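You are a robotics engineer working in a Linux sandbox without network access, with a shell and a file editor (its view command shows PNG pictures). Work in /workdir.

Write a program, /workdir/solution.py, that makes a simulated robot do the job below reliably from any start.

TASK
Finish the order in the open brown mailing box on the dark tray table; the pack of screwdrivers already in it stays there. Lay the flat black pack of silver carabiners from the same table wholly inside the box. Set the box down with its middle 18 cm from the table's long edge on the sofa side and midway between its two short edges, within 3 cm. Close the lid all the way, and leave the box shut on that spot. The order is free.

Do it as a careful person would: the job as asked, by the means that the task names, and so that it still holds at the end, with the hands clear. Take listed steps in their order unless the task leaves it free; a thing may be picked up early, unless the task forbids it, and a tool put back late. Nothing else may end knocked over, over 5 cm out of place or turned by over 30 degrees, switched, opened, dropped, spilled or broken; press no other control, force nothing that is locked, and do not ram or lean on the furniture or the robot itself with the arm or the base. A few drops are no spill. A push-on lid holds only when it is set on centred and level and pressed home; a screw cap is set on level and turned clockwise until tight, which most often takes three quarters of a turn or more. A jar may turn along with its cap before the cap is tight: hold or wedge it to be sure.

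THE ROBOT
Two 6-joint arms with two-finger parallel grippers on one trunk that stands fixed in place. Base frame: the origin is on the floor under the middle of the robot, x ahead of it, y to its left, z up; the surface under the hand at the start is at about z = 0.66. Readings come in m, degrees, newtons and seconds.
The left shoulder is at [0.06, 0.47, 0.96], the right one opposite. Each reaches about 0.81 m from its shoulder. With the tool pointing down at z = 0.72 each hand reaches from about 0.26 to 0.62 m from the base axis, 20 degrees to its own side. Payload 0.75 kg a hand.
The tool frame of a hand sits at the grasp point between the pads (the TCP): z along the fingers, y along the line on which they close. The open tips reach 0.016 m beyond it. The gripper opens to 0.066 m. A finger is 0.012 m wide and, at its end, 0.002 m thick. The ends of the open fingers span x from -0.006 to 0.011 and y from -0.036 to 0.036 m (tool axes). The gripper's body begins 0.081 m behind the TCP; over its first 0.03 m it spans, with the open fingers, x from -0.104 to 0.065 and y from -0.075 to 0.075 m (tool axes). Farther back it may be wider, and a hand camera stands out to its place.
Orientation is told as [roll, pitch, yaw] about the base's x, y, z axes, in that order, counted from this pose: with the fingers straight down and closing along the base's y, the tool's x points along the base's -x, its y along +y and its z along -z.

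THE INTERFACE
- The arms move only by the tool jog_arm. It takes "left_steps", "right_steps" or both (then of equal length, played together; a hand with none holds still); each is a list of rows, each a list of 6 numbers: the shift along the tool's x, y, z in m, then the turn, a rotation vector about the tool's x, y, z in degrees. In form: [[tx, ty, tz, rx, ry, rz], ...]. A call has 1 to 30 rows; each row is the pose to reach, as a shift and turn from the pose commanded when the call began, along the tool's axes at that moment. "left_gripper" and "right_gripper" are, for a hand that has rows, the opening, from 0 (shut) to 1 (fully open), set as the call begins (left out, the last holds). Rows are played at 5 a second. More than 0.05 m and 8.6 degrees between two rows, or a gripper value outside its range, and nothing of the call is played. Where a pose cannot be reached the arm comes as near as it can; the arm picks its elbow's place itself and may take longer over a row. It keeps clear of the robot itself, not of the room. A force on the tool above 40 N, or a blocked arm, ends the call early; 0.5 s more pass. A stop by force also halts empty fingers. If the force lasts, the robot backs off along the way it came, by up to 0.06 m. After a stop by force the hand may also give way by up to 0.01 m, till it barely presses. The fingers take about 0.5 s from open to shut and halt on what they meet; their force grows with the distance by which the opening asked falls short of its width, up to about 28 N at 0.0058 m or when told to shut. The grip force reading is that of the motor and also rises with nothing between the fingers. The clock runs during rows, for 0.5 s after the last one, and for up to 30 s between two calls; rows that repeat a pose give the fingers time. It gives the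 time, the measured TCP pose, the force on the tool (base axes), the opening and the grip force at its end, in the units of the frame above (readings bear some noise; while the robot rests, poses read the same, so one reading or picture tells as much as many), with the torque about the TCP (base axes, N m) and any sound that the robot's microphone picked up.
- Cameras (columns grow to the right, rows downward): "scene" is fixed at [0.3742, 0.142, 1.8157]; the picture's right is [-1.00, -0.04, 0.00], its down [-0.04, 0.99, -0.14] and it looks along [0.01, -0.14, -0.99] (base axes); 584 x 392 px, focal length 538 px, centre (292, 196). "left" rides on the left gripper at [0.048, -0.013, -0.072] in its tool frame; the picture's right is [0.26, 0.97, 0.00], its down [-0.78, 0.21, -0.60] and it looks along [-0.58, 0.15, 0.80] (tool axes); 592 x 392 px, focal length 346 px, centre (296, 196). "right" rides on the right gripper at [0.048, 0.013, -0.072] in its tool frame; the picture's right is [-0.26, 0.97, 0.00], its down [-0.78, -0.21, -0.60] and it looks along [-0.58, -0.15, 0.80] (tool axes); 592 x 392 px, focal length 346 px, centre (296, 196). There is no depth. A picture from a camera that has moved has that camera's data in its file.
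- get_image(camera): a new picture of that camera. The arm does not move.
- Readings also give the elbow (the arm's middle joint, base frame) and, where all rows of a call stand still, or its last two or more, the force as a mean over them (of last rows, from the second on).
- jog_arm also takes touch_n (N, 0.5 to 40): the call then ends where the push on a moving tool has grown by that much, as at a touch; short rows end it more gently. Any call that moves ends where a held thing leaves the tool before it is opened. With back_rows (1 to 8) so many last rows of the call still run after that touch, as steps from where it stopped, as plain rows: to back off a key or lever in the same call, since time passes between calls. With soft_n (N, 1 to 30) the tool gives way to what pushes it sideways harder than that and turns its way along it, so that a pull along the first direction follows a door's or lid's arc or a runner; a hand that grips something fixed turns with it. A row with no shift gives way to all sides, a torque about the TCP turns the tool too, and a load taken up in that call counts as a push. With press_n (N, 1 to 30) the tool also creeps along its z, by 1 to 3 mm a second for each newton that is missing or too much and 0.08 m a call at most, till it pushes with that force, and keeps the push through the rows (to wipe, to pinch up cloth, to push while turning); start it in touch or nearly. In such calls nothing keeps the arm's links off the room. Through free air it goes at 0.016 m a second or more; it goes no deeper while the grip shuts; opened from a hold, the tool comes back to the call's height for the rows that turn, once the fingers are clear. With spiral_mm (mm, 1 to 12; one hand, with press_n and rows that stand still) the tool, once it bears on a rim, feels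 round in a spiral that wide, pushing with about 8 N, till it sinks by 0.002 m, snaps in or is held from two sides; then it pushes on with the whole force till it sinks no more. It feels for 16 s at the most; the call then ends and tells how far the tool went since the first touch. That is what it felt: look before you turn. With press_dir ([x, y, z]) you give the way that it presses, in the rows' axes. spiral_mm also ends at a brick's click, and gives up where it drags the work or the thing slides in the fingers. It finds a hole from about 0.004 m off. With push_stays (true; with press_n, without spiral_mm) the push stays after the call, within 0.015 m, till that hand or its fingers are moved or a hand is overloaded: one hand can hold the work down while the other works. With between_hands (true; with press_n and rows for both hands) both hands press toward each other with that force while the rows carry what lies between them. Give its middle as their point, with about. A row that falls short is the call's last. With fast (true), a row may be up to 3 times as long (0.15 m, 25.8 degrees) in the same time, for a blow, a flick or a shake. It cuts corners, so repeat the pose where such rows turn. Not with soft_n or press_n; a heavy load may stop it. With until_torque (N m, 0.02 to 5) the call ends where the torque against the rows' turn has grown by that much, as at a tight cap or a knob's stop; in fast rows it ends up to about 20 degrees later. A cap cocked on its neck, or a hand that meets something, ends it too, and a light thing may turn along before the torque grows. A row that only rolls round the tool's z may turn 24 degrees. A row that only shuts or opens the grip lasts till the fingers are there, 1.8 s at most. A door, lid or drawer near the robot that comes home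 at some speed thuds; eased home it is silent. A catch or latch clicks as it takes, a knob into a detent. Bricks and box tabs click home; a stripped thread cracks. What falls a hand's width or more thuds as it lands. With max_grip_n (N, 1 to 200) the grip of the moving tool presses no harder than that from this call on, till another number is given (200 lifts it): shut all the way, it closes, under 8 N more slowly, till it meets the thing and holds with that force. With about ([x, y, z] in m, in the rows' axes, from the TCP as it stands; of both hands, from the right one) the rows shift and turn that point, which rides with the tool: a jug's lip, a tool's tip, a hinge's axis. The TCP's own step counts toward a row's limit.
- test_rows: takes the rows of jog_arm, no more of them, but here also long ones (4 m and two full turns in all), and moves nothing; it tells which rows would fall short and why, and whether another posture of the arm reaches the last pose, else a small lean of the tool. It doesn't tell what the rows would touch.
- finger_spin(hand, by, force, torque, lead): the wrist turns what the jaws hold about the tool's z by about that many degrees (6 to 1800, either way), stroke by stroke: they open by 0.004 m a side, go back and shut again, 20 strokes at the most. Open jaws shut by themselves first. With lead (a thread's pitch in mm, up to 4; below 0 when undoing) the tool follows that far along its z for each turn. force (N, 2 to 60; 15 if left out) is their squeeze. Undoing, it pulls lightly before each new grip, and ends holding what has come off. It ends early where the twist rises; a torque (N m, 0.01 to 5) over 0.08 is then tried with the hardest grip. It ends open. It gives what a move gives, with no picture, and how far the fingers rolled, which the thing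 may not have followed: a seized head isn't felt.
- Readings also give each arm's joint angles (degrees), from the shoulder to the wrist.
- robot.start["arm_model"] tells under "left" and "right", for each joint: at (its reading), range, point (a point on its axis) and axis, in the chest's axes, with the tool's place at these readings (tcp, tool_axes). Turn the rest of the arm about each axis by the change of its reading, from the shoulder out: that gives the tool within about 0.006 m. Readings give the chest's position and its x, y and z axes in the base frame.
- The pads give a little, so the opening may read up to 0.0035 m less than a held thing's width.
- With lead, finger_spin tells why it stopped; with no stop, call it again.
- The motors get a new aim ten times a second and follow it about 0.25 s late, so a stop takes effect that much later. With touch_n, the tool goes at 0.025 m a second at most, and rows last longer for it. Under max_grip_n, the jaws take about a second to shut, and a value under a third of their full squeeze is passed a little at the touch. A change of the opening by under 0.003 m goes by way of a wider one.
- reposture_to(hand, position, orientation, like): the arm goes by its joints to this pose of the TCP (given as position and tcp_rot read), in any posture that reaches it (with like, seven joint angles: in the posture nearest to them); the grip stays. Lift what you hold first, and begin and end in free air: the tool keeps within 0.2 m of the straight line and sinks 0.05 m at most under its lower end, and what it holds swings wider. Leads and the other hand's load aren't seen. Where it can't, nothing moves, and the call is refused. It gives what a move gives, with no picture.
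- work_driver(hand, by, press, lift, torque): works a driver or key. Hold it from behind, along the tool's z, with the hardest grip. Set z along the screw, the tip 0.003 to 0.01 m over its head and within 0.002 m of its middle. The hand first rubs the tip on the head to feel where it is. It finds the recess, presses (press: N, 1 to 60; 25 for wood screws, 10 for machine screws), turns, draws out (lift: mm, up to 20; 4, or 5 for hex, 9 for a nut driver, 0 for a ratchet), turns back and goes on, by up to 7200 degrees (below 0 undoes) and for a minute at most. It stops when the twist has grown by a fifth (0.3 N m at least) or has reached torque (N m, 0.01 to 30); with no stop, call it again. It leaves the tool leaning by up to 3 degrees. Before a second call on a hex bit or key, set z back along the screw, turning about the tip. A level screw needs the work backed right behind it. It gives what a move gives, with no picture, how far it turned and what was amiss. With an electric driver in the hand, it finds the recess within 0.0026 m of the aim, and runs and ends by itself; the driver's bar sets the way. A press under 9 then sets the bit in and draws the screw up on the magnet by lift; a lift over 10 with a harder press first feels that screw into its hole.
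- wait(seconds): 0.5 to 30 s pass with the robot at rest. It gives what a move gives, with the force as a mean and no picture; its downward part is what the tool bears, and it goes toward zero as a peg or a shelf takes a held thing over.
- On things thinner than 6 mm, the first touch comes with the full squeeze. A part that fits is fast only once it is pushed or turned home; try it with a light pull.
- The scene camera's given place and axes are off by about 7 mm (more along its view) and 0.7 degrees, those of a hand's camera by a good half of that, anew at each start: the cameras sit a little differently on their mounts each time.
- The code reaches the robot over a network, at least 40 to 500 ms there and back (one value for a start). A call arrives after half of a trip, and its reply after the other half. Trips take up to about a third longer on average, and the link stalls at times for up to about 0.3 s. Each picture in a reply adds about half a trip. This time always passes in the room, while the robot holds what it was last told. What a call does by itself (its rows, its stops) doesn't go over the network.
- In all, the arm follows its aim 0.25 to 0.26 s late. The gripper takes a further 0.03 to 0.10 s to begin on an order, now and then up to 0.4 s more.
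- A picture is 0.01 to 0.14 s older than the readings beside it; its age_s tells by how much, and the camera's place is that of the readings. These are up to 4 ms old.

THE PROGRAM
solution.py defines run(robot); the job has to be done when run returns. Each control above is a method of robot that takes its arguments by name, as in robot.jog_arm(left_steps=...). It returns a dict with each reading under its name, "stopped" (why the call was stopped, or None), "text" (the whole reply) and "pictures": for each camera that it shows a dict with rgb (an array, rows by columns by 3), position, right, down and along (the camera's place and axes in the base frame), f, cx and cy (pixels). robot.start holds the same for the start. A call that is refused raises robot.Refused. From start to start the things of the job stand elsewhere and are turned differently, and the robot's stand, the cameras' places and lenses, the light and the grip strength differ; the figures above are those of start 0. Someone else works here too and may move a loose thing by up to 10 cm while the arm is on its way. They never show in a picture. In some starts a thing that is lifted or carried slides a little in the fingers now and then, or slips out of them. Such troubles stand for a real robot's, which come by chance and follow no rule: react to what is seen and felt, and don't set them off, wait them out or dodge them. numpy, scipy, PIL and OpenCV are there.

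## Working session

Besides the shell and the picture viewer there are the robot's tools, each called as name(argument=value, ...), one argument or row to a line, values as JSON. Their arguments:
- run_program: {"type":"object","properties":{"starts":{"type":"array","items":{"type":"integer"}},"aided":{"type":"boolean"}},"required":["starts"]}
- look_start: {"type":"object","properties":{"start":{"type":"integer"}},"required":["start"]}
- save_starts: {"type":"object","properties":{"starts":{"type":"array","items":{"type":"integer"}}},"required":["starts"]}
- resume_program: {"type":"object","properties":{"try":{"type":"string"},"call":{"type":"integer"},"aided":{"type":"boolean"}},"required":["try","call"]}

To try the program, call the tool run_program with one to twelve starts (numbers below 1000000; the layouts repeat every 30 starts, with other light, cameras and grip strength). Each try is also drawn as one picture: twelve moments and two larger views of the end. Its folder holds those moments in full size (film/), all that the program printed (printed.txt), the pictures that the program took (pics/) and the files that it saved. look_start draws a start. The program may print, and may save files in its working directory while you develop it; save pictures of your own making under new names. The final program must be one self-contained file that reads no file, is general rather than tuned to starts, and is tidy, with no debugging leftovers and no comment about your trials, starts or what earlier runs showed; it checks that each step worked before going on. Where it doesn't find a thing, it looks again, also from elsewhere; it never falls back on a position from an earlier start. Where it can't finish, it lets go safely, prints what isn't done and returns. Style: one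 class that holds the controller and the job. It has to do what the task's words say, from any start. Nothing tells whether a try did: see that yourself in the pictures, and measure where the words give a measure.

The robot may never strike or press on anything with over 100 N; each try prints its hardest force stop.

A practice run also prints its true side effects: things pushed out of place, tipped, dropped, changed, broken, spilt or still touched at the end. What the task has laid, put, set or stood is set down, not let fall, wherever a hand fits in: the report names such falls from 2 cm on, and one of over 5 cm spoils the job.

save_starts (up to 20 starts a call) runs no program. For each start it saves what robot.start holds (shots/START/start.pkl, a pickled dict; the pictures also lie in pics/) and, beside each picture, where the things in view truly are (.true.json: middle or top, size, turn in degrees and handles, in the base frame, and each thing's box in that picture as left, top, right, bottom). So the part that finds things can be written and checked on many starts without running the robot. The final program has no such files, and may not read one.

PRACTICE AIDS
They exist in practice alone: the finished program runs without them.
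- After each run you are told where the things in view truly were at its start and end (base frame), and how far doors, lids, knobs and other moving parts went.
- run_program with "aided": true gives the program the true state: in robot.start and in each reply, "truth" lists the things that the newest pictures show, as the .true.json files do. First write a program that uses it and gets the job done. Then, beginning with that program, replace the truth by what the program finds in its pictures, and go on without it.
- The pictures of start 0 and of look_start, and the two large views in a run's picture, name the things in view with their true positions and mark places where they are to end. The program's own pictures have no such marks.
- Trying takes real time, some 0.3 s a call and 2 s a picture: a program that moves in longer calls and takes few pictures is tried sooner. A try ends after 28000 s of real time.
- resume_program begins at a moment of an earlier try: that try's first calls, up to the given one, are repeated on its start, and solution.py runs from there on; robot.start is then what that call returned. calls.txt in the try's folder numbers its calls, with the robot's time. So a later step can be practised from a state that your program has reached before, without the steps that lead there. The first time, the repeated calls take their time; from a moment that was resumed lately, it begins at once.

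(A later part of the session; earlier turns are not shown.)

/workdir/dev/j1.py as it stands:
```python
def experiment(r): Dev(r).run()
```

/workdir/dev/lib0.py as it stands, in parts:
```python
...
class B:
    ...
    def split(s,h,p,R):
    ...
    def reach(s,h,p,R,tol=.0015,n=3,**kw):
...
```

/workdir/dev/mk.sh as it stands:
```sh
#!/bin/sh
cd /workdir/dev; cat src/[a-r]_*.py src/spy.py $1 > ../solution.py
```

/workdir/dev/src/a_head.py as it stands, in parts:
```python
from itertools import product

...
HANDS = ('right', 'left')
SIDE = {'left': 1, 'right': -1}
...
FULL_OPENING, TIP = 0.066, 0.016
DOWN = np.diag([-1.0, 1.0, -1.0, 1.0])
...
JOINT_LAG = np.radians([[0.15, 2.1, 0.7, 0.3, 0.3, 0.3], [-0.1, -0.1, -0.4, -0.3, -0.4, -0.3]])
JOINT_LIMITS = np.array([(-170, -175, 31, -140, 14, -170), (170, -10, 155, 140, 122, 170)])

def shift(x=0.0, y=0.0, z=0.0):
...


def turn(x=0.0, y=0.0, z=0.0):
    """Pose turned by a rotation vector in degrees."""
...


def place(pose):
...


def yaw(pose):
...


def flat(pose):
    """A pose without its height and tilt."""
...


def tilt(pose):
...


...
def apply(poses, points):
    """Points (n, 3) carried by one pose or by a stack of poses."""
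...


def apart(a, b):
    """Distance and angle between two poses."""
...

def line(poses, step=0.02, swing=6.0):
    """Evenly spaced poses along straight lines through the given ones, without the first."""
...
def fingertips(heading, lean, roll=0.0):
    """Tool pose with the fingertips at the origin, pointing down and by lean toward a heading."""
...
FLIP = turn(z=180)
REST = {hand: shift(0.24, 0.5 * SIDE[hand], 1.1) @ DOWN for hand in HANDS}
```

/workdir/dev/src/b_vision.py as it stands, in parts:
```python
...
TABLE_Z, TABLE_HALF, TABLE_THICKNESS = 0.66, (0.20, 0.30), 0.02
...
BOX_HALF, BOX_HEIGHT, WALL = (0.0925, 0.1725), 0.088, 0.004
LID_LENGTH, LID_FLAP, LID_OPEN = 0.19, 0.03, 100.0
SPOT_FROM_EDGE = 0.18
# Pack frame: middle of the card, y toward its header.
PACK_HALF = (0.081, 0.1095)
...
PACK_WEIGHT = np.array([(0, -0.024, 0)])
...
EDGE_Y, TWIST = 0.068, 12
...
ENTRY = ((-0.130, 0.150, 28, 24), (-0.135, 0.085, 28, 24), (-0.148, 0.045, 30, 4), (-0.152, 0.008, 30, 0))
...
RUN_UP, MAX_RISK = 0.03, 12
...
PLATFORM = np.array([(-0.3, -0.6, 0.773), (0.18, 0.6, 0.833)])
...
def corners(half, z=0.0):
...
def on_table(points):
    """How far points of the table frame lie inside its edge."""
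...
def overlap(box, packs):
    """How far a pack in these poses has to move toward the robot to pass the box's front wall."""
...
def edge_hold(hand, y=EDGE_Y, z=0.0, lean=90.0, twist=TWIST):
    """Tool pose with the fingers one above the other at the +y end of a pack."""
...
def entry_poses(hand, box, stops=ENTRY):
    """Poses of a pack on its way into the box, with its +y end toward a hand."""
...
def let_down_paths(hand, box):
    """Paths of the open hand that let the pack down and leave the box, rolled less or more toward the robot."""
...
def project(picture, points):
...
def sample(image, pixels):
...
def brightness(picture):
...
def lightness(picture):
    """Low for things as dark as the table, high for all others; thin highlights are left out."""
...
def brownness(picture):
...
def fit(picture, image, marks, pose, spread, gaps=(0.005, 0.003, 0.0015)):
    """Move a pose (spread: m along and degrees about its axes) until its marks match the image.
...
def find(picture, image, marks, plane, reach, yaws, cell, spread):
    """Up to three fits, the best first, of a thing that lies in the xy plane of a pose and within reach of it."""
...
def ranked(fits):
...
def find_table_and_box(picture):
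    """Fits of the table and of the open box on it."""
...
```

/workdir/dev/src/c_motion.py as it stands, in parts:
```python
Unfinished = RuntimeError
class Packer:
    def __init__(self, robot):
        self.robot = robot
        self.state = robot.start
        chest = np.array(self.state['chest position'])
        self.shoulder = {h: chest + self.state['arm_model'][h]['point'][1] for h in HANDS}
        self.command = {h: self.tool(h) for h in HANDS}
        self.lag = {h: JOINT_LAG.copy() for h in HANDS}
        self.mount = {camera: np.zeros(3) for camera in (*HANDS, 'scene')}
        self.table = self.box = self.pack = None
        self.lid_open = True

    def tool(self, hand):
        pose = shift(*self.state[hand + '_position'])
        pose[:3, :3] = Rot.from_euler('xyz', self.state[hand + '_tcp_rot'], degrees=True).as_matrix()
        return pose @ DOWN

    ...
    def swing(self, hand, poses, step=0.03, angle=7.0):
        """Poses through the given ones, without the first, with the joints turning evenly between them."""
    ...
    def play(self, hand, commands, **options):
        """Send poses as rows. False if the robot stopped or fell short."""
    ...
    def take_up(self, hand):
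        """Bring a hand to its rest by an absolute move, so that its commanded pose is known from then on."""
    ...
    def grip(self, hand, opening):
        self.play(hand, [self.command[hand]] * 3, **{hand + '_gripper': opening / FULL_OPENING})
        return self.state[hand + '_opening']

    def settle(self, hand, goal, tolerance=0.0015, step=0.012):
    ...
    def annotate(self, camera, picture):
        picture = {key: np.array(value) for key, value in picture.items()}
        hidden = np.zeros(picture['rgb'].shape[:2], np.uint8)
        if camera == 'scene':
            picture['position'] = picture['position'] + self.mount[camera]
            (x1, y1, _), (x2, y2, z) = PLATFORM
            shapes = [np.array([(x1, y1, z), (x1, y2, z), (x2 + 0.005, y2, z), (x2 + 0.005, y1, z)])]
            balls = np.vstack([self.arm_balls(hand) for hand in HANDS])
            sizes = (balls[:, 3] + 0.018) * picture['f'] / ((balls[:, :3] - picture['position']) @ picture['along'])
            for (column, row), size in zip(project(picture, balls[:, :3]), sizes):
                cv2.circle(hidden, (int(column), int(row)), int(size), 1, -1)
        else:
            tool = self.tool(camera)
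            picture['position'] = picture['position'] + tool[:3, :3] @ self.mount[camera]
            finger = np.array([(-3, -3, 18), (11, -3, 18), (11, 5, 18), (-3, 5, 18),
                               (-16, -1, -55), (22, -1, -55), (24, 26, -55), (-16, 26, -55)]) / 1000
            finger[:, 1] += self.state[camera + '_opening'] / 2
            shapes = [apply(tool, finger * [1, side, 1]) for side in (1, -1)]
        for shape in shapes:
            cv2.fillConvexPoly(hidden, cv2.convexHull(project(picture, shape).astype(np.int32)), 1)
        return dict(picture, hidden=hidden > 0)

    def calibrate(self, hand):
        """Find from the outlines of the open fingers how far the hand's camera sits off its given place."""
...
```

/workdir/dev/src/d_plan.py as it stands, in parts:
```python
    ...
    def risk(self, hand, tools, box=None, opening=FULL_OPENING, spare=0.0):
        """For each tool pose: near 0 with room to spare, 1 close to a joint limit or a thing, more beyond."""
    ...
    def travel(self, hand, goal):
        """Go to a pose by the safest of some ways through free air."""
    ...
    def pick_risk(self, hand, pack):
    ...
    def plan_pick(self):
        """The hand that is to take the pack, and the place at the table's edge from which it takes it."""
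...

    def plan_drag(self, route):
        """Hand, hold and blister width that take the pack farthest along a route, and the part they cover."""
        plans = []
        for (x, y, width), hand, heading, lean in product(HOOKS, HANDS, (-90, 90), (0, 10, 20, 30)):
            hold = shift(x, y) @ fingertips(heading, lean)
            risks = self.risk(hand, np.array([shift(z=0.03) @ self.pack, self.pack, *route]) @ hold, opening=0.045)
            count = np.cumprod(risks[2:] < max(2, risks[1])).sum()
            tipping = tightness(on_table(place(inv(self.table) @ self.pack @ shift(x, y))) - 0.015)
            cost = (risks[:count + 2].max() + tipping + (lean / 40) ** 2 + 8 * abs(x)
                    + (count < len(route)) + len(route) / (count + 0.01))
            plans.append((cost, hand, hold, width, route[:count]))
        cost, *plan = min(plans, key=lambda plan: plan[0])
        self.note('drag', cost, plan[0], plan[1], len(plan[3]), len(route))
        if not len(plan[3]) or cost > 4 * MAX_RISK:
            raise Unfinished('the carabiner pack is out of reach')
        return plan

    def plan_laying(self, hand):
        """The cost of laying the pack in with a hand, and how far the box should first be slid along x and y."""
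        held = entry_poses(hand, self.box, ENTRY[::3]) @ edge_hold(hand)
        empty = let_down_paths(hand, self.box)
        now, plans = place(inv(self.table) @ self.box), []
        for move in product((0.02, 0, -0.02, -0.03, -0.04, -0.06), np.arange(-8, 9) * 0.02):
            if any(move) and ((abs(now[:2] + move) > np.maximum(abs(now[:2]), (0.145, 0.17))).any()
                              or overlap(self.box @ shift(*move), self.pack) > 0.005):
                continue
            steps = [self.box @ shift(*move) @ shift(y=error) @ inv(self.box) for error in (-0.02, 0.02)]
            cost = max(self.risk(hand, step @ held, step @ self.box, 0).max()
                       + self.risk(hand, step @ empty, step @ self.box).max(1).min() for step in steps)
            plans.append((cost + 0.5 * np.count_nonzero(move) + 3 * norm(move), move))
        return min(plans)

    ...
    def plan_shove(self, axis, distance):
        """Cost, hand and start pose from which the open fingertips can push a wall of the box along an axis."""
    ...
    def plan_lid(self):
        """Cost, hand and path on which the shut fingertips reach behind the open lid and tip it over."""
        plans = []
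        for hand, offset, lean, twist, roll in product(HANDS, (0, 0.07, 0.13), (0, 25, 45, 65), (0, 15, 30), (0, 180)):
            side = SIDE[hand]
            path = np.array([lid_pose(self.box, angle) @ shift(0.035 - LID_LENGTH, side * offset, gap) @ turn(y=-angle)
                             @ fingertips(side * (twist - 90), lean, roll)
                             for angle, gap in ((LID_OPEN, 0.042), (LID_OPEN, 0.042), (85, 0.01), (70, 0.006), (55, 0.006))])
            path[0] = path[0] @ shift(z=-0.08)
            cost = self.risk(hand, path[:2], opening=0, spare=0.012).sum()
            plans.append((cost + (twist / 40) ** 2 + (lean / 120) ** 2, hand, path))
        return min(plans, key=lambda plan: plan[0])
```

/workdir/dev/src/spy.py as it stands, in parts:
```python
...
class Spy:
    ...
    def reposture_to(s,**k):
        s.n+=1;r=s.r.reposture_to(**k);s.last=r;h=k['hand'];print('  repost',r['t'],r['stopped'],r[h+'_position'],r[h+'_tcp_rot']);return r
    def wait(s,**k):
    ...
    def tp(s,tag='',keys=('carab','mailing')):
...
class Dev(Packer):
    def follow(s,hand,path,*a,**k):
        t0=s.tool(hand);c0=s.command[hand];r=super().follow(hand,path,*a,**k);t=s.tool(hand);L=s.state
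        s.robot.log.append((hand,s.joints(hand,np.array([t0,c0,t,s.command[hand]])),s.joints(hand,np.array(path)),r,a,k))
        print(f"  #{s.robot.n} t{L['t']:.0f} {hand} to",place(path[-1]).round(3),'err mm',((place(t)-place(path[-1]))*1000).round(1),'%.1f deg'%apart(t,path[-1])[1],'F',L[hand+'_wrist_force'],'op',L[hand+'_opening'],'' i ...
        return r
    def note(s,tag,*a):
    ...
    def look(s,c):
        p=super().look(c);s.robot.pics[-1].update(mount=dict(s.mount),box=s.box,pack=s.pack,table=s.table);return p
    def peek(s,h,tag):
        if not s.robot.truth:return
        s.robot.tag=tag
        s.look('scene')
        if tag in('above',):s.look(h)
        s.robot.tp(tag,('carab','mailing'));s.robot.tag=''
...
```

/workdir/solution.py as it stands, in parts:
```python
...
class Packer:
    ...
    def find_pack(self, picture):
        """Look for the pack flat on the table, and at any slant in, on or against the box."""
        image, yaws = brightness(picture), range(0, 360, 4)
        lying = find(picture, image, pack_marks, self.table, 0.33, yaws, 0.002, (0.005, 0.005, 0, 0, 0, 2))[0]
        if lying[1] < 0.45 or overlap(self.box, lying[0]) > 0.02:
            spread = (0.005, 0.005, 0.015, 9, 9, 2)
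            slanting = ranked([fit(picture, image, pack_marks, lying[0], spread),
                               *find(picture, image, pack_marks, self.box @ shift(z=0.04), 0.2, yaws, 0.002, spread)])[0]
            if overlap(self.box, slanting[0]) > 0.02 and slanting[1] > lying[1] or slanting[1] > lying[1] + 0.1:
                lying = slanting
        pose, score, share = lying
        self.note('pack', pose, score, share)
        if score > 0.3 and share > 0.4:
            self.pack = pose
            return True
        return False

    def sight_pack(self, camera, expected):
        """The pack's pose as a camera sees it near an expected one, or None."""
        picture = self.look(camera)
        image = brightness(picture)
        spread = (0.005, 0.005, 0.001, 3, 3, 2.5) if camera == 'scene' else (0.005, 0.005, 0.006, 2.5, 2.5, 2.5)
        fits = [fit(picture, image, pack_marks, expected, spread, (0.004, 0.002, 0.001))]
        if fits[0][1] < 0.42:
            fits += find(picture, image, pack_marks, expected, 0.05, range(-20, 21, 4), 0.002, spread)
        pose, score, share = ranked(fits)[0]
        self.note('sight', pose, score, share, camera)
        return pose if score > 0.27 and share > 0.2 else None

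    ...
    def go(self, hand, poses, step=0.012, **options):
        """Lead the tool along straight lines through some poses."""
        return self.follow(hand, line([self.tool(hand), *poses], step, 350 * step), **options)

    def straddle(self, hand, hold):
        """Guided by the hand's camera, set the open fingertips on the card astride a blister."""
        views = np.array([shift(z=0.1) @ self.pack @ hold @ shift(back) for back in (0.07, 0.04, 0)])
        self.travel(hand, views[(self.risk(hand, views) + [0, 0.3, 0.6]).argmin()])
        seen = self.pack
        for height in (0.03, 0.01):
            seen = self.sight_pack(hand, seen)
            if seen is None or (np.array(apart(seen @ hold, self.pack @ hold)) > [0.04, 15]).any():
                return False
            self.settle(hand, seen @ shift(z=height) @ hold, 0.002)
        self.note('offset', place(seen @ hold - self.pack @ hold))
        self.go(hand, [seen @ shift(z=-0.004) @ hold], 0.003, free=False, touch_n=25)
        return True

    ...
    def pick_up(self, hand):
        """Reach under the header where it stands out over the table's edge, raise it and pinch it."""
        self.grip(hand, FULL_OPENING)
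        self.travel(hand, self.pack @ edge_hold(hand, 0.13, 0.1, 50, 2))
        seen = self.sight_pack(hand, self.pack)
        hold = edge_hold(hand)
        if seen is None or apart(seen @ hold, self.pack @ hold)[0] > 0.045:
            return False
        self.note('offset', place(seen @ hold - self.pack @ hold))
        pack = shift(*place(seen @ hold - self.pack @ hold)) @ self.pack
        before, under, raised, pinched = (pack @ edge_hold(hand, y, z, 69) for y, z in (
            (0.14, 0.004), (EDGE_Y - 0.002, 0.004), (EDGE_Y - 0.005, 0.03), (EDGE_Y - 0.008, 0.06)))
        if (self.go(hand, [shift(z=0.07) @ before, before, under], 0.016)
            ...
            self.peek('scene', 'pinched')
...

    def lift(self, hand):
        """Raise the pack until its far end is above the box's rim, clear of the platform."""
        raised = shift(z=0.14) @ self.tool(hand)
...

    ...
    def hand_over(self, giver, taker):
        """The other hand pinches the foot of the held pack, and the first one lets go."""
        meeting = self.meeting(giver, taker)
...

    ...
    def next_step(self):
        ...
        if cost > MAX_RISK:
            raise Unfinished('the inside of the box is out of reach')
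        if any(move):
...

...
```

```bash
cd /workdir/dev; cp -r src src_old2; python3 - <<'E'
def sub(p,a,b):
    s=open(p).read();assert s.count(a)==1,(p,a,s.count(a));open(p,'w').write(s.replace(a,b))
sub('src/a_head.py',"np.array([(-170, -175, 31, -140, 14, -170), (170, -10, 155, 140, 122, 170)])","np.array([(-170, -175, 31, -168, 9, -170), (170, -12, 158, 168, 122, 170)])")
sub('src/a_head.py',"REST = {hand: shift(0.24, 0.5 * SIDE[hand], 1.1) @ DOWN for hand in HANDS}\n","""REST = {hand: shift(0.24, 0.5 * SIDE[hand], 1.1) @ DOWN for hand in HANDS}
LOOKOUT = {hand: shift(0.24, 0.17 * SIDE[hand], 1.1) @ turn(z=-20 * SIDE[hand]) @ turn(y=15) @ DOWN for hand in HANDS}
""")
sub('src/c_motion.py',"""        self.lid_open = True

""","""        self.lid_open = True
        self.offset = {h: np.zeros(3) for h in HANDS}
        self.slack = {}
        self.missed = []

""")
sub('src/c_motion.py',"return dict(picture, hidden=hidden > 0)","return dict(picture, camera=camera, hidden=hidden > 0)")
sub('src/d_plan.py',"""            cost = (risks[:count + 2].max() + tipping + (lean / 40) ** 2 + 8 * abs(x)
""","""            doubt = sum((hand == other) + (width == size) for other, size in self.missed)
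            cost = (risks[:count + 2].max() + tipping + doubt + (lean / 40) ** 2 + 8 * abs(x)
""")
E
cat > src/e_job.py <<'E'

    def go(self, hand, poses, step=0.012, **options):
        """Lead the tool along straight lines through some poses."""
        return self.follow(hand, line([self.tool(hand), *poses], step, 350 * step), **options)

    def park(self):
        for hand in HANDS:
            if apart(self.tool(hand), REST[hand])[0] > 0.05:
                if not any(self.travel(hand, REST[hand]) for _ in range(4)):
                    raise Unfinished(f'the {hand} hand could not get clear')
                self.take_up(hand)

    def views(self):
        """Pictures of the whole table: two from the scene camera, then one from each hand."""
        self.park()
        for _ in range(2):
            yield self.look('scene')
        for hand in HANDS:
            self.follow(hand, self.swing(hand, [self.tool(hand), LOOKOUT[hand]]))
            picture = self.look(hand)
            self.take_up(hand)
            yield picture if self.table is None else registered(picture, self.table)

    def locate(self, name):
        """Look for a thing until it is found, and give the picture that shows it."""
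        finder = {'table': self.find_table, 'box': self.find_box, 'pack': self.find_pack}[name]
        for picture in self.views():
            if finder(picture):
                return picture
        raise Unfinished(f'the {name} was not found')

    def find_table(self, picture):
        table, box = find_table_and_box(picture)
        self.note('table', table[0], table[1], box[1])
        if min(table[1], box[1]) < 0.45:
            return False
        view = place(table[0]) - picture['position']
        error = view * (TABLE_Z - table[0][2, 3]) / view[2]
        if picture['camera'] == 'scene':
            error[0] -= platform_shift(dict(picture, position=picture['position'] + error, hidden=False))
            self.mount['scene'] = error
        self.table = shift(*error) @ table[0]
        self.box = shift(*error[:2], TABLE_Z - box[0][2, 3]) @ box[0]
        return True

    def find_box(self, picture):
        marks = box_marks if self.lid_open else shut_box_marks
        image, spread = brownness(picture), (0.008, 0.008, 0, 0, 0, 2)
        fits = [fit(picture, image, marks, self.box, spread, (0.008, 0.004, 0.002)),
                *find(picture, image, marks, self.box, 0.16, range(-30, 31, 3), 0.003, spread)]
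        pose, score, share = ranked(fits)[0]
        self.note('box', pose, score, share)
        if score < 0.42 or share < 0.3:
            return False
        self.box = pose
        return True

    def box_stayed(self):
        """Whether the box is still where it was last seen, as far as the arms leave it in view."""
        before = self.box
        self.find_box(self.look('scene'))
        after, self.box = self.box, before
        return (np.array(apart(before, after)) < [0.02, 6]).all()

    def find_pack(self, picture):
        """Look for the pack flat on the table, and at any slant in, on or against the box."""
        image, yaws = brightness(picture), range(0, 360, 4)
        best = find(picture, image, pack_marks, self.table, 0.33, yaws, 0.002, (0.005, 0.005, 0, 0, 0, 2))[0]
        if best[1] < 0.45 or overlap(self.box, best[0]) > 0.005:
            spread = (0.005, 0.005, 0.015, 9, 9, 2)
            slanting = ranked([fit(picture, image, pack_marks, best[0], spread),
                               *find(picture, image, pack_marks, self.box @ shift(z=0.04), 0.26, yaws, 0.002, spread)])[0]
            if slanting[1] > best[1] + (0 if overlap(self.box, slanting[0]) > 0.025 else 0.1):
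                best = slanting
        pose, score, share = best
        self.note('pack', pose, score, share)
        if score < 0.26 or share < 0.4:
            return False
        self.pack = pose
        return True

    def sight_pack(self, camera, expected):
        """The pack's pose as a camera sees it near an expected one, or None."""
        picture = self.look(camera)
        image = brightness(picture)
        spread = (0.005, 0.005, 0.001, 3, 3, 2.5) if camera == 'scene' else (0.005, 0.005, 0.006, 2.5, 2.5, 2.5)
        fits = [fit(picture, image, pack_marks, expected, spread, (0.004, 0.002, 0.001))]
        if fits[0][1] < 0.42:
            fits += find(picture, image, pack_marks, expected, 0.05, range(-20, 21, 4), 0.002, spread)
        pose, score, share = ranked(fits)[0]
        self.note('sight', pose, score, share, camera)
        return pose if score > 0.27 and share > 0.2 else None

    def straddle(self, hand, hold):
        """Guided by the hand's camera, set the open fingertips on the card astride a blister.

        False if the pack may have been moved: a wide offset from the scene camera's view is trusted once it repeats.
        """
        views = np.array([shift(z=0.1) @ self.pack @ hold @ shift(back) for back in (0.07, 0.04, 0)])
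        self.travel(hand, views[(self.risk(hand, views) + [0, 0.3, 0.6]).argmin()])
        seen = self.pack
        for height in (0.035, 0.017):
            seen = self.sight_pack(hand, seen)
            if seen is None or (np.array(apart(seen @ hold, self.pack @ hold)) > [0.05, 15]).any():
                return False
            self.settle(hand, seen @ shift(z=height) @ hold, 0.002)
        known, self.offset[hand] = self.offset[hand], place(seen @ hold - self.pack @ hold)
        self.note('offset', self.offset[hand])
        if norm(self.offset[hand] - known) > 0.02:
            return False
        self.go(hand, [seen @ shift(z=0.003) @ hold], 0.003, free=False)
        return True

    def drag_pack(self, route):
        """Pinch a blister and slide the pack along as much of a route as one hand can reach."""
        hand, hold, width, route = self.plan_drag(route)
        opening = width + 0.015
        self.grip(hand, opening)
        self.missed.append((hand, width))
        if self.straddle(hand, hold):
            if (abs(self.grip(hand, 0) - width) < 0.007
                    and self.follow(hand, route @ inv(self.pack) @ self.tool(hand), free=False)):
                self.missed.clear()
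            self.grip(hand, opening)
        self.go(hand, [shift(z=0.04) @ self.tool(hand)])

    def holding(self, hand):
        return 0.0005 < self.state[hand + '_opening'] < 0.017

    def pick_up(self, hand):
        """Reach under the header where it stands out over the table's edge, raise it and pinch it."""
        self.grip(hand, FULL_OPENING)
        self.travel(hand, self.pack @ edge_hold(hand, 0.13, 0.1, 50, 2))
        seen, hold = self.sight_pack(hand, self.pack), edge_hold(hand)
        if seen is None or apart(seen @ hold, self.pack @ hold)[0] > 0.05 or not self.box_stayed():
            return False
        self.note('offset', place(seen @ hold - self.pack @ hold))
        pack = shift(*place(seen @ hold - self.pack @ hold)) @ self.pack
        before, under, raised, pinched = (pack @ edge_hold(hand, y, z, 69) for y, z in (
            (0.14, 0.004), (EDGE_Y - 0.002, 0.004), (EDGE_Y - 0.005, 0.03), (EDGE_Y - 0.008, 0.06)))
        if (self.go(hand, [shift(z=0.07) @ before, before, under], 0.016)
                and self.go(hand, [raised], 0.005, free=False, touch_n=25)):
            self.go(hand, [pinched], 0.007, free=False, **{hand + '_gripper': 0})
            if self.holding(hand):
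                return True
            self.go(hand, [under], 0.007, free=False, **{hand + '_gripper': 1})
        back = shift(*place(before - under)) @ self.tool(hand)
        self.go(hand, [back, shift(z=0.1) @ back])
        return False

    def lift(self, hand):
        """Raise the pack until its far end is above the box's rim, clear of the platform."""
        raised = shift(z=0.14) @ self.tool(hand)
        outline = apply(self.pack, corners(PACK_HALF))
        away = max(0, PLATFORM[1, 0] + 0.04 - outline[:, 0].min())
        return self.go(hand, [shift(z=-0.05) @ raised, shift(away) @ raised], 0.02) and self.holding(hand)

    def put_back(self, hand, pack):
        """Lay the held pack down on the table, in a pose with its +y end toward the hand."""
        standing = pack @ edge_hold(hand, EDGE_Y - 0.02, 0.075, 69)
        self.go(hand, [shift(z=0.13) @ standing, standing], free=False)
        self.grip(hand, FULL_OPENING)
        self.go(hand, [pack @ edge_hold(hand, y, z, 50) for y, z in ((0.05, 0.035), (0.14, 0.035), (0.14, 0.13))],
                0.007, free=False)

    def align(self, hand, flip):
        """Steer the held pack over the box by the scene camera. Gives the pose of the box to aim for, or None."""
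        hold, aim, far_end = edge_hold(hand), self.box, shift(y=-PACK_HALF[1])
        stop = np.array(ENTRY[:1])
        for _ in range(6):
            wanted = entry_poses(hand, self.box, stop)[0]
            if not (self.go(hand, entry_poses(hand, aim, stop) @ hold, 0.02) and self.holding(hand)):
                break
            seen = self.sight_pack('scene', wanted @ flip)
            if seen is None:
                stop = stop - [0, 0, 3, 8]
                continue
            seen, goal = flat(seen @ flip @ far_end), flat(wanted @ far_end)
            aim = goal @ inv(seen) @ flat(self.tool(hand) @ inv(hold) @ far_end) @ inv(goal) @ self.box
            self.note('aim', inv(goal) @ seen, inv(self.box) @ aim)
            if (np.array(apart(aim, self.box)) > [0.05, 18]).any():
                break
            if (np.array(apart(seen, goal)) < [0.012, 4]).all():
                return aim
        return None

    def lay_in(self, hand, flip):
        """Stand the far end of the held pack in the box, and let the near end down on the lower finger."""
        aim = self.align(hand, flip)
        if aim is None:
            return
        entry = entry_poses(hand, aim) @ edge_hold(hand)
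        if not (self.go(hand, entry[:3], 0.008) and self.holding(hand)):
            self.go(hand, entry[:1])
            return
        self.go(hand, entry[3:], 0.005, free=False, touch_n=12)
        self.grip(hand, FULL_OPENING)
        self.peek('scene', 'open')
        paths = let_down_paths(hand, self.box)
        offset = shift(*place(entry[-1] - entry_poses(hand, self.box)[-1] @ edge_hold(hand)))
        path = offset @ paths[self.risk(hand, paths).max(1).argmin()]
        self.go(hand, path[:-1], 0.007, free=False)
        self.go(hand, path[-1:])

    def hand_over(self, giver, taker):
        """The other hand pinches the foot of the held pack, and the first one lets go."""
        meeting = self.meeting(giver, taker)
        if not self.go(giver, [meeting @ edge_hold(giver)], 0.02):
            return False
        self.grip(taker, FULL_OPENING)
        self.travel(taker, meeting @ FLIP @ edge_hold(taker, 0.14, 0.1, 50, 2))
        seen = self.sight_pack(taker, meeting)
        if seen is None or not self.holding(giver):
            return False
        before, around = (seen @ FLIP @ edge_hold(taker, y, 0.006) for y in (0.145, EDGE_Y))
        if self.go(taker, [shift(z=0.05) @ before, before, around], 0.016):
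            self.grip(taker, 0)
            self.peek('scene', 'both')
        free = giver if self.holding(taker) else taker
        self.grip(free, FULL_OPENING)
        self.go(free, [self.tool(free) @ shift(z=-0.08)])
        return self.travel(free, REST[free]) and self.holding(taker)

    def carry_pack(self, picker, layer):
        """Take the pack from the table's edge into the box; put it back if that cannot be done."""
        try:
            if self.pick_up(picker) and self.lift(picker):
                if picker == layer:
                    self.lay_in(layer, np.eye(4))
                elif self.hand_over(picker, layer):
                    self.lay_in(layer, FLIP)
        finally:
            for hand in filter(self.holding, HANDS):
                self.put_back(hand, self.pack if hand == picker else self.pack @ FLIP)

    def next_step(self):
        """Take the next step toward getting the pack into the box."""
        if self.pack[2, 3] > TABLE_Z + 0.025 or tilt(self.pack) > 12:
            return self.drag_pack(self.route_off_rim())
        self.pack = shift(z=TABLE_Z) @ flat(self.pack)
        picker, spot = self.plan_pick()
        tip = place(inv(self.table) @ self.pack @ edge_hold(picker) @ shift(z=TIP))
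        self.note('step', picker, inv(self.table) @ spot, inv(self.table) @ self.pack, on_table(tip))
        if on_table(tip) > -0.013 or apart(self.pack, spot)[1] > 15 or self.pick_risk(picker, self.pack) > MAX_RISK:
            route = self.route(spot)
            lack = 0.035 - on_table(apply(inv(self.table) @ route[len(route) // 4:], PACK_WEIGHT)).min()
            room = BOX_RANGE[0] - (inv(self.table) @ self.box)[0, 3]
            if lack > 0 and room > 0.012:
                return self.shove(0, min(lack + 0.015, room))
            return self.drag_pack(route)
        (cost, move), layer = self.plan_laying(picker), picker
        if cost > MAX_RISK:
            layer = HANDS[picker == HANDS[0]]
            cost, move = self.plan_laying(layer)
        self.note('lay', cost, layer, move)
        if cost > MAX_RISK:
            raise Unfinished('the inside of the box is out of reach')
        if any(move):
            axis = np.flatnonzero(move)[0]
            return self.shove(axis, move[axis])
        return self.carry_pack(picker, layer)

    def is_packed(self):
        outline = apply(inv(self.box) @ self.pack, corners(PACK_HALF))
        return (abs(outline[:, :2]) < np.add(BOX_HALF, 0.008)).all() and outline[:, 2].max() < BOX_HEIGHT

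    def fill_box(self):
        for _ in range(16):
            self.locate('box')
            self.locate('pack')
            if self.is_packed():
                return
            self.next_step()
        raise Unfinished('the pack would not go into the box')

    def shove(self, axis, distance):
        """Slide the box along one of its axes, and note by how much the push fell short."""
        cost, hand, start = self.plan_shove(axis, distance)
        self.note('shove', cost, hand, axis, distance)
        if cost > 4 * MAX_RISK:
            raise Unfinished('the box is out of reach')
        way, kind = self.box[:3, axis] * np.sign(distance), (hand, axis, distance > 0)
        slack = self.slack.get(kind, 0)
        start = shift(*way * slack) @ start
        self.grip(hand, FULL_OPENING)
        pushed = False
        if self.travel(hand, shift(z=0.06) @ start) and self.box_stayed():
            pushed = self.go(hand, [start], 0.005, touch_n=25)
            if pushed:
                self.go(hand, [shift(*way * (abs(distance) + RUN_UP)) @ start], 0.007, free=False)
                self.box = shift(*way * abs(distance)) @ self.box
            else:
                slack -= 0.012
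            back = shift(*-way * 0.012) @ self.tool(hand)
            self.go(hand, [back, shift(z=0.06) @ back])
        expected = self.box
        self.locate('box')
        self.slack[kind] = np.clip(slack + pushed * way @ place(expected - self.box), -0.025, 0.02)

    def move_box(self, spot):
        """Slide the box until its middle is on a spot."""
        for tolerance in np.linspace(0.011, 0.022, 10):
            error = place(inv(self.box) @ spot)[:2]
            self.note('error', error)
            if norm(error) < tolerance:
                return
            axis = abs(error).argmax()
            self.shove(axis, error[axis])
        raise Unfinished('the box would not go to its spot')

    def tip_lid(self):
        """Push the open lid from behind until it falls and covers the pack."""
        uncovered = cover(self.locate('box'), self.box)
        for _ in range(4):
            hand, path = self.plan_lid()
            self.grip(hand, 0)
            if self.travel(hand, path[0]) and self.box_stayed():
                if self.settle(hand, path[1], 0.005):
                    self.go(hand, path[2:], 0.008, free=False)
                self.go(hand, [self.tool(hand) @ shift(z=-0.06)])
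            if cover(self.locate('box'), self.box) > uncovered + 0.5:
                self.lid_open = False
                return
        raise Unfinished('the lid would not come down')

    def press(self, x, height):
        """Ease the shut fingertips down to a height over the box and press. Gives the height at which they stand firm."""
        spot = self.box @ shift(x, 0, BOX_HEIGHT + 0.05)
        options = [(hand, spot @ fingertips(heading, lean), (lean / 50) ** 2)
                   for hand, heading, lean in product(HANDS, range(-135, 136, 45), (0, 12, 24, 36))]
        hand, above, _ = min(options, key=lambda option: self.risk(*option[:2], opening=0, spare=0.03) + option[2]
                             + apart(option[1], self.tool(option[0]))[0])
        self.grip(hand, 0)
        self.travel(hand, above)
        self.go(hand, [shift(z=height - spot[2, 3]) @ above], 0.002, free=False)
        self.play(hand, [self.command[hand]] * 15, press_n=10, press_dir=(-self.command[hand][2, :3]).tolist())
        self.command[hand] = self.tool(hand)
        height = (self.tool(hand) @ shift(0.003, 0, TIP))[2, 3]
        self.go(hand, [above], free=False)
        self.note('press', height - TABLE_Z)
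        return height

    def close_lid(self):
        """Tip the lid over, and press its front edge until it is as low as its hinge."""
        self.tip_lid()
        for _ in range(3):
            hinge = self.press(0.07, TABLE_Z + BOX_HEIGHT + 0.025)
            front = self.press(-0.075, hinge - 0.007)
            self.locate('box')
            if front < hinge + 0.003:
                return
        raise Unfinished('the lid would not go all the way down')

    def prepare(self):
        """Take the arms out of the view, check their cameras and find the table with the box."""
        for hand in HANDS:
            self.follow(hand, self.swing(hand, [self.tool(hand), REST[hand]]), free=False)
            self.take_up(hand)
            self.calibrate(hand)
        self.locate('table')

    def run(self):
        open_items = ['lay the carabiners in the box', 'close the lid', 'set the box on its spot', 'clear the hands']
        try:
            self.prepare()
            self.fill_box()
            del open_items[0]
            self.move_box(self.closing_spot())
            self.close_lid()
            del open_items[0]
            self.move_box(self.table @ SPOT)
            del open_items[0]
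            self.park()
        except (Unfinished, self.robot.Refused) as reason:
            print(f'Stopped: {reason}. Not done: {"; ".join(open_items)}.')
            with suppress(Unfinished, self.robot.Refused):
                self.park()
E
python3 - <<'E'
def sub(p,a,b):
    s=open(p).read();assert s.count(a)==1,(p,a,s.count(a));open(p,'w').write(s.replace(a,b))
sub('src/a_head.py',"from itertools","from contextlib import suppress\nfrom itertools")
sub('src/b_vision.py',"SPOT_FROM_EDGE = 0.18\n","""# Where the box's middle is to end, and how far from the table's middle it may go meanwhile.
SPOT, BOX_RANGE = shift(TABLE_HALF[0] - 0.18), (0.145, 0.17)
""")
s=open('src/b_vision.py').read().rstrip('\n')+'''


def platform_shift(picture):
    """How far ahead of its true place a picture shows the platform's edge."""
    platform, score, _ = fit(picture, brownness(picture), platform_marks, np.eye(4), (0.015, 0, 0, 0, 0, 1),
                             (0.015, 0.006, 0.002))
    return platform[0, 3] + 0.005 if score > 0.15 and abs(platform[0, 3]) < 0.045 else 0.0


def registered(picture, table):
    """The picture with its camera moved so that it shows the table in a known pose."""
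    seen, score, _ = find(picture, lightness(picture), table_marks, table, 0.08, range(-12, 13, 3), 0.005,
                          (0.008, 0.008, 0.008, 2.5, 2.5, 2))[0]
    if score < 0.3:
        return picture
    step = table @ inv(seen)
    axes = {axis: step[:3, :3] @ picture[axis] for axis in ('right', 'down', 'along')}
    return dict(picture, position=apply(step, picture['position'])[0], **axes)


def cover(picture, box):
    """How brown the box looks from above."""
    points = np.array(list(product(np.linspace(-0.07, 0.07, 15), np.linspace(-0.15, 0.15, 31), [BOX_HEIGHT])))
    return np.nanmedian(sample(brownness(picture), project(picture, apply(box, points))[None]))
'''
open('src/b_vision.py','w').write(s)
sub('src/d_plan.py',"(0.145, 0.17))","BOX_RANGE)")
sub('src/d_plan.py','''"""Cost, hand and path on which''','''"""Hand and path on which''')
sub('src/d_plan.py',"""(lean / 120) ** 2, hand, path))
        return min(plans, key=lambda plan: plan[0])""","""(lean / 120) ** 2, hand, path))
        self.note('lid', *min(plans, key=lambda plan: plan[0])[:2])
        return min(plans, key=lambda plan: plan[0])[1:]

    def closing_spot(self):
        \"\"\"The box's spot, or one beside it if the lid would strike the platform there.\"\"\"
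        spots = [self.table @ SPOT @ shift(x, y) for x in np.arange(0, 0.125, 0.02)
                 for y in sorted(np.linspace(-0.14, 0.14, 15), key=abs)]
        return max(spots, key=lambda spot: min(apply(spot, corners(BOX_HALF))[:, 0].min() - PLATFORM[1, 0], 0.035))""")
sub('src/d_plan.py',"""    def plan_drag(self""",'''    def route_off_rim(self):
        """Poses that take a pack which rests on the box's rim into the box, or else onto the table before it."""
        now = inv(self.box) @ self.pack
        x, y, _ = place(now)
        inside = abs(x) < BOX_HALF[0] and abs(y) < BOX_HALF[1]
        middle = (0, np.clip(y, -0.04, 0.04), 0.04) if inside else (-0.195, np.clip(y, -0.2, 0.2), 0.003)
        goal = self.box @ shift(*middle) @ turn(z=180 * round(yaw(now) / 180))
        over = shift(z=self.pack[2, 3] + 0.02 - goal[2, 3]) @ goal
        return line([self.pack, shift(z=0.02) @ self.pack, over, goal], 0.008, 4)

    def plan_drag(self''')
sub('src/spy.py',"    def peek(s,h,tag):","    def fill_box(s):\n        super().fill_box();s.robot.tp('packed')\n    def peek(s,h,tag):")
E
python3 p1.py | cut -c1-200
```

```text
0 right -168 | m40 | drag 1.1 r x5 90/0 42/42 | pick 0.4 | lay 0.1 [0. 0.]
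1 right -168 | m43 | drag 1.1 r x5 90/10 11/11 | pick 0.4 | lay 0.1 [0. 0.]
2 left -12 | m43 | drag 2.4 l x5 90/0 37/37 | pick 0.4 | lay 0.0 [0. 0.]
3 left -12 | m43 | drag 1.4 l x5 -90/20 38/38 | pick 0.3 | lay 0.1 [0. 0.]
4 left -12 | m43 | drag 1.1 l x5 -90/0 21/21 | pick 0.4 | lay 0.1 [0. 0.]
5 left 0 | m47 | drag 4.0 r x-46 90/10 21/35 | m47 | drag 1.0 l x5 90/0 14/14 | pick 0.5 | lay 1.0 [0.   0.12] | sh 0.6
6 right -168 | m43 | drag 4.7 r x-46 90/0 15/28 | m43 | drag 1.1 r x5 -90/0 13/13 | pick 0.4 | lay 0.1 [0. 0.]
7 right -168 | m43 | drag 1.4 r x-46 -90/0 24/24 | pick 0.3 | lay 0.0 [0. 0.]
8 left -12 | m43 | drag 1.2 l x5 -90/10 24/24 | pick 0.5 | lay 0.8 [-0.06  0.  ] | sh 0.3
9 right 180 | m43 | drag 1.1 r x5 -90/0 27/27 | pick 0.4 | lay 0.1 [0. 0.]
10 left -12 | m43 | drag 1.3 l x5 -90/20 37/37 | pick 0.4 | lay 0.0 [0. 0.]
11 right 147 | m65 | drag 1.6 l x-46 90/0 24/24 | pick 0.7 | lay 10689.8 [0. 0.] | other 2.2 [ 0.02 -0.12] | sh 1.5 | sh 0.0 | meet [0.337 0.125 0.86 ] 180 0.0
12 right 180 | m47 | drag 1.2 r x5 -90/10 14/14 | pick 0.4 | lay 1.7 [-0.04 -0.16] | sh 0.1 | sh 0.0
13 left -12 | m43 | drag 4.0 r x5 90/20 27/39 | m43 | drag 1.0 l x5 -90/0 12/12 | pick 0.5 | lay 0.8 [-0.06  0.  ] | sh 0.5
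14 right -168 | m43 | drag 1.2 r x5 90/10 27/27 | pick 0.3 | lay 0.0 [0. 0.]
15 right -168 | m43 | drag 1.1 r x5 90/10 16/16 | pick 0.4 | lay 0.1 [0. 0.]
16 left -12 | m43 | drag 2.2 l x5 -90/20 42/42 | pick 0.4 | lay 0.0 [0. 0.]
17 right -168 | m43 | drag 1.1 r x5 90/0 20/20 | pick 0.5 | lay 0.2 [0. 0.]
18 right -168 | m43 | drag 1.1 r x5 90/0 21/21 | pick 0.3 | lay 1.0 [ 0.   -0.14] | sh 1.0
19 left 0 | m47 | drag 1.2 l x5 -90/10 34/34 | pick 0.4 | lay 0.0 [0. 0.]
20 right -168 | m43 | drag 1.5 r x-46 -90/0 22/22 | pick 0.4 | lay 0.0 [0. 0.]
21 right -168 | m43 | drag 1.4 r x5 -90/0 14/14 | pick 0.4 | lay 0.0 [0. 0.]
22 right -168 | m43 | drag 1.1 r x5 90/10 41/41 | pick 0.4 | lay 0.1 [0. 0.]
23 right -168 | m43 | drag 1.4 r x-46 90/0 17/17 | pick 0.4 | lay 0.1 [0. 0.]
24 right -168 | m43 | drag 1.3 r x5 -90/0 53/53 | pick 0.4 | lay 0.1 [0. 0.]
25 left -12 | m43 | drag 2.7 l x5 -90/20 38/38 | pick 0.4 | lay 0.0 [0. 0.]
26 left -12 | m43 | drag 1.3 l x5 -90/10 32/32 | pick 0.4 | lay 0.1 [0. 0.]
27 left 0 | m43 | drag 3.0 l x-46 -90/30 34/34 | pick 0.5 | lay 0.4 [0. 0.]
28 left -12 | m43 | drag 1.3 l x5 -90/20 33/33 | pick 0.3 | lay 0.1 [0. 0.]
29 right -168 | m43 | drag 1.4 r x-46 -90/0 46/46 | pick 0.4 | lay 0.1 [0. 0.]
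```

```bash
cd /workdir/dev; ./mk.sh j1.py; cat > s.py <<'E'
import sys,glob,re
# s.py RUN [starts] : one short story per try
for d in sorted(glob.glob(f'/workdir/runs/{sys.argv[1]}_start*'),key=lambda d:int(d.split('start')[-1])):
    s=d.split('start')[-1]
    if sys.argv[2:] and s not in sys.argv[2:]:continue
    o=[];lo={}
    for l in open(d+'/printed.txt'):
        w=l.replace('[',' ').replace(']',' ').split()
        if not w:continue
        if w[0]=='*':
            t=w[2]
            if t=='drag':o.append(f'drag{w[1]}:{w[4][0]}{float(w[3]):.0f}')
            elif t=='offset':o.append('o%.0f'%(1000*sum(float(x)**2 for x in w[3:6])**.5))
            elif t=='shove':o.append(f'{"XY"[int(w[5])]}{w[4][0]}{float(w[6])*1000:+.0f}')
            elif t=='lay':o.append(f'lay{w[1]}:{w[4][0]}')
            elif t=='aim':o.append('a')
            elif t=='lid':o.append('lid')
            elif t=='press':o.append('p%.0f'%(1000*float(w[3])))
            elif t in('box','pack','sight'):lo[t]=min(lo.get(t,1),float(w[8]))
        elif w[0]=='TEXT':
            o.append('!%s%s'%(w[1],'reach' if 'out of reach' in l else 'LEFT' if 'left the tool' in l else 'touch' if 'as was asked' in l else 'FORCE' if 'its limit' in l else '' if 'heard' in l else l[10:90])+''.join(re.findall('heard:([a-z, ]*)',l)))
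        elif w[0]=='TRUE':
            if w[2]=='packed':o.append('IN(%s)'%' '.join(w[6:14]))
        elif not(w[0][0]=='#' or w[0]=='repost'):o.append('<<'+l.strip()[:150]+'>>')
    print(s,*o,'|',*['%s%.2f'%(k[0],v) for k,v in lo.items()])
E
```

```text
(no output)
```

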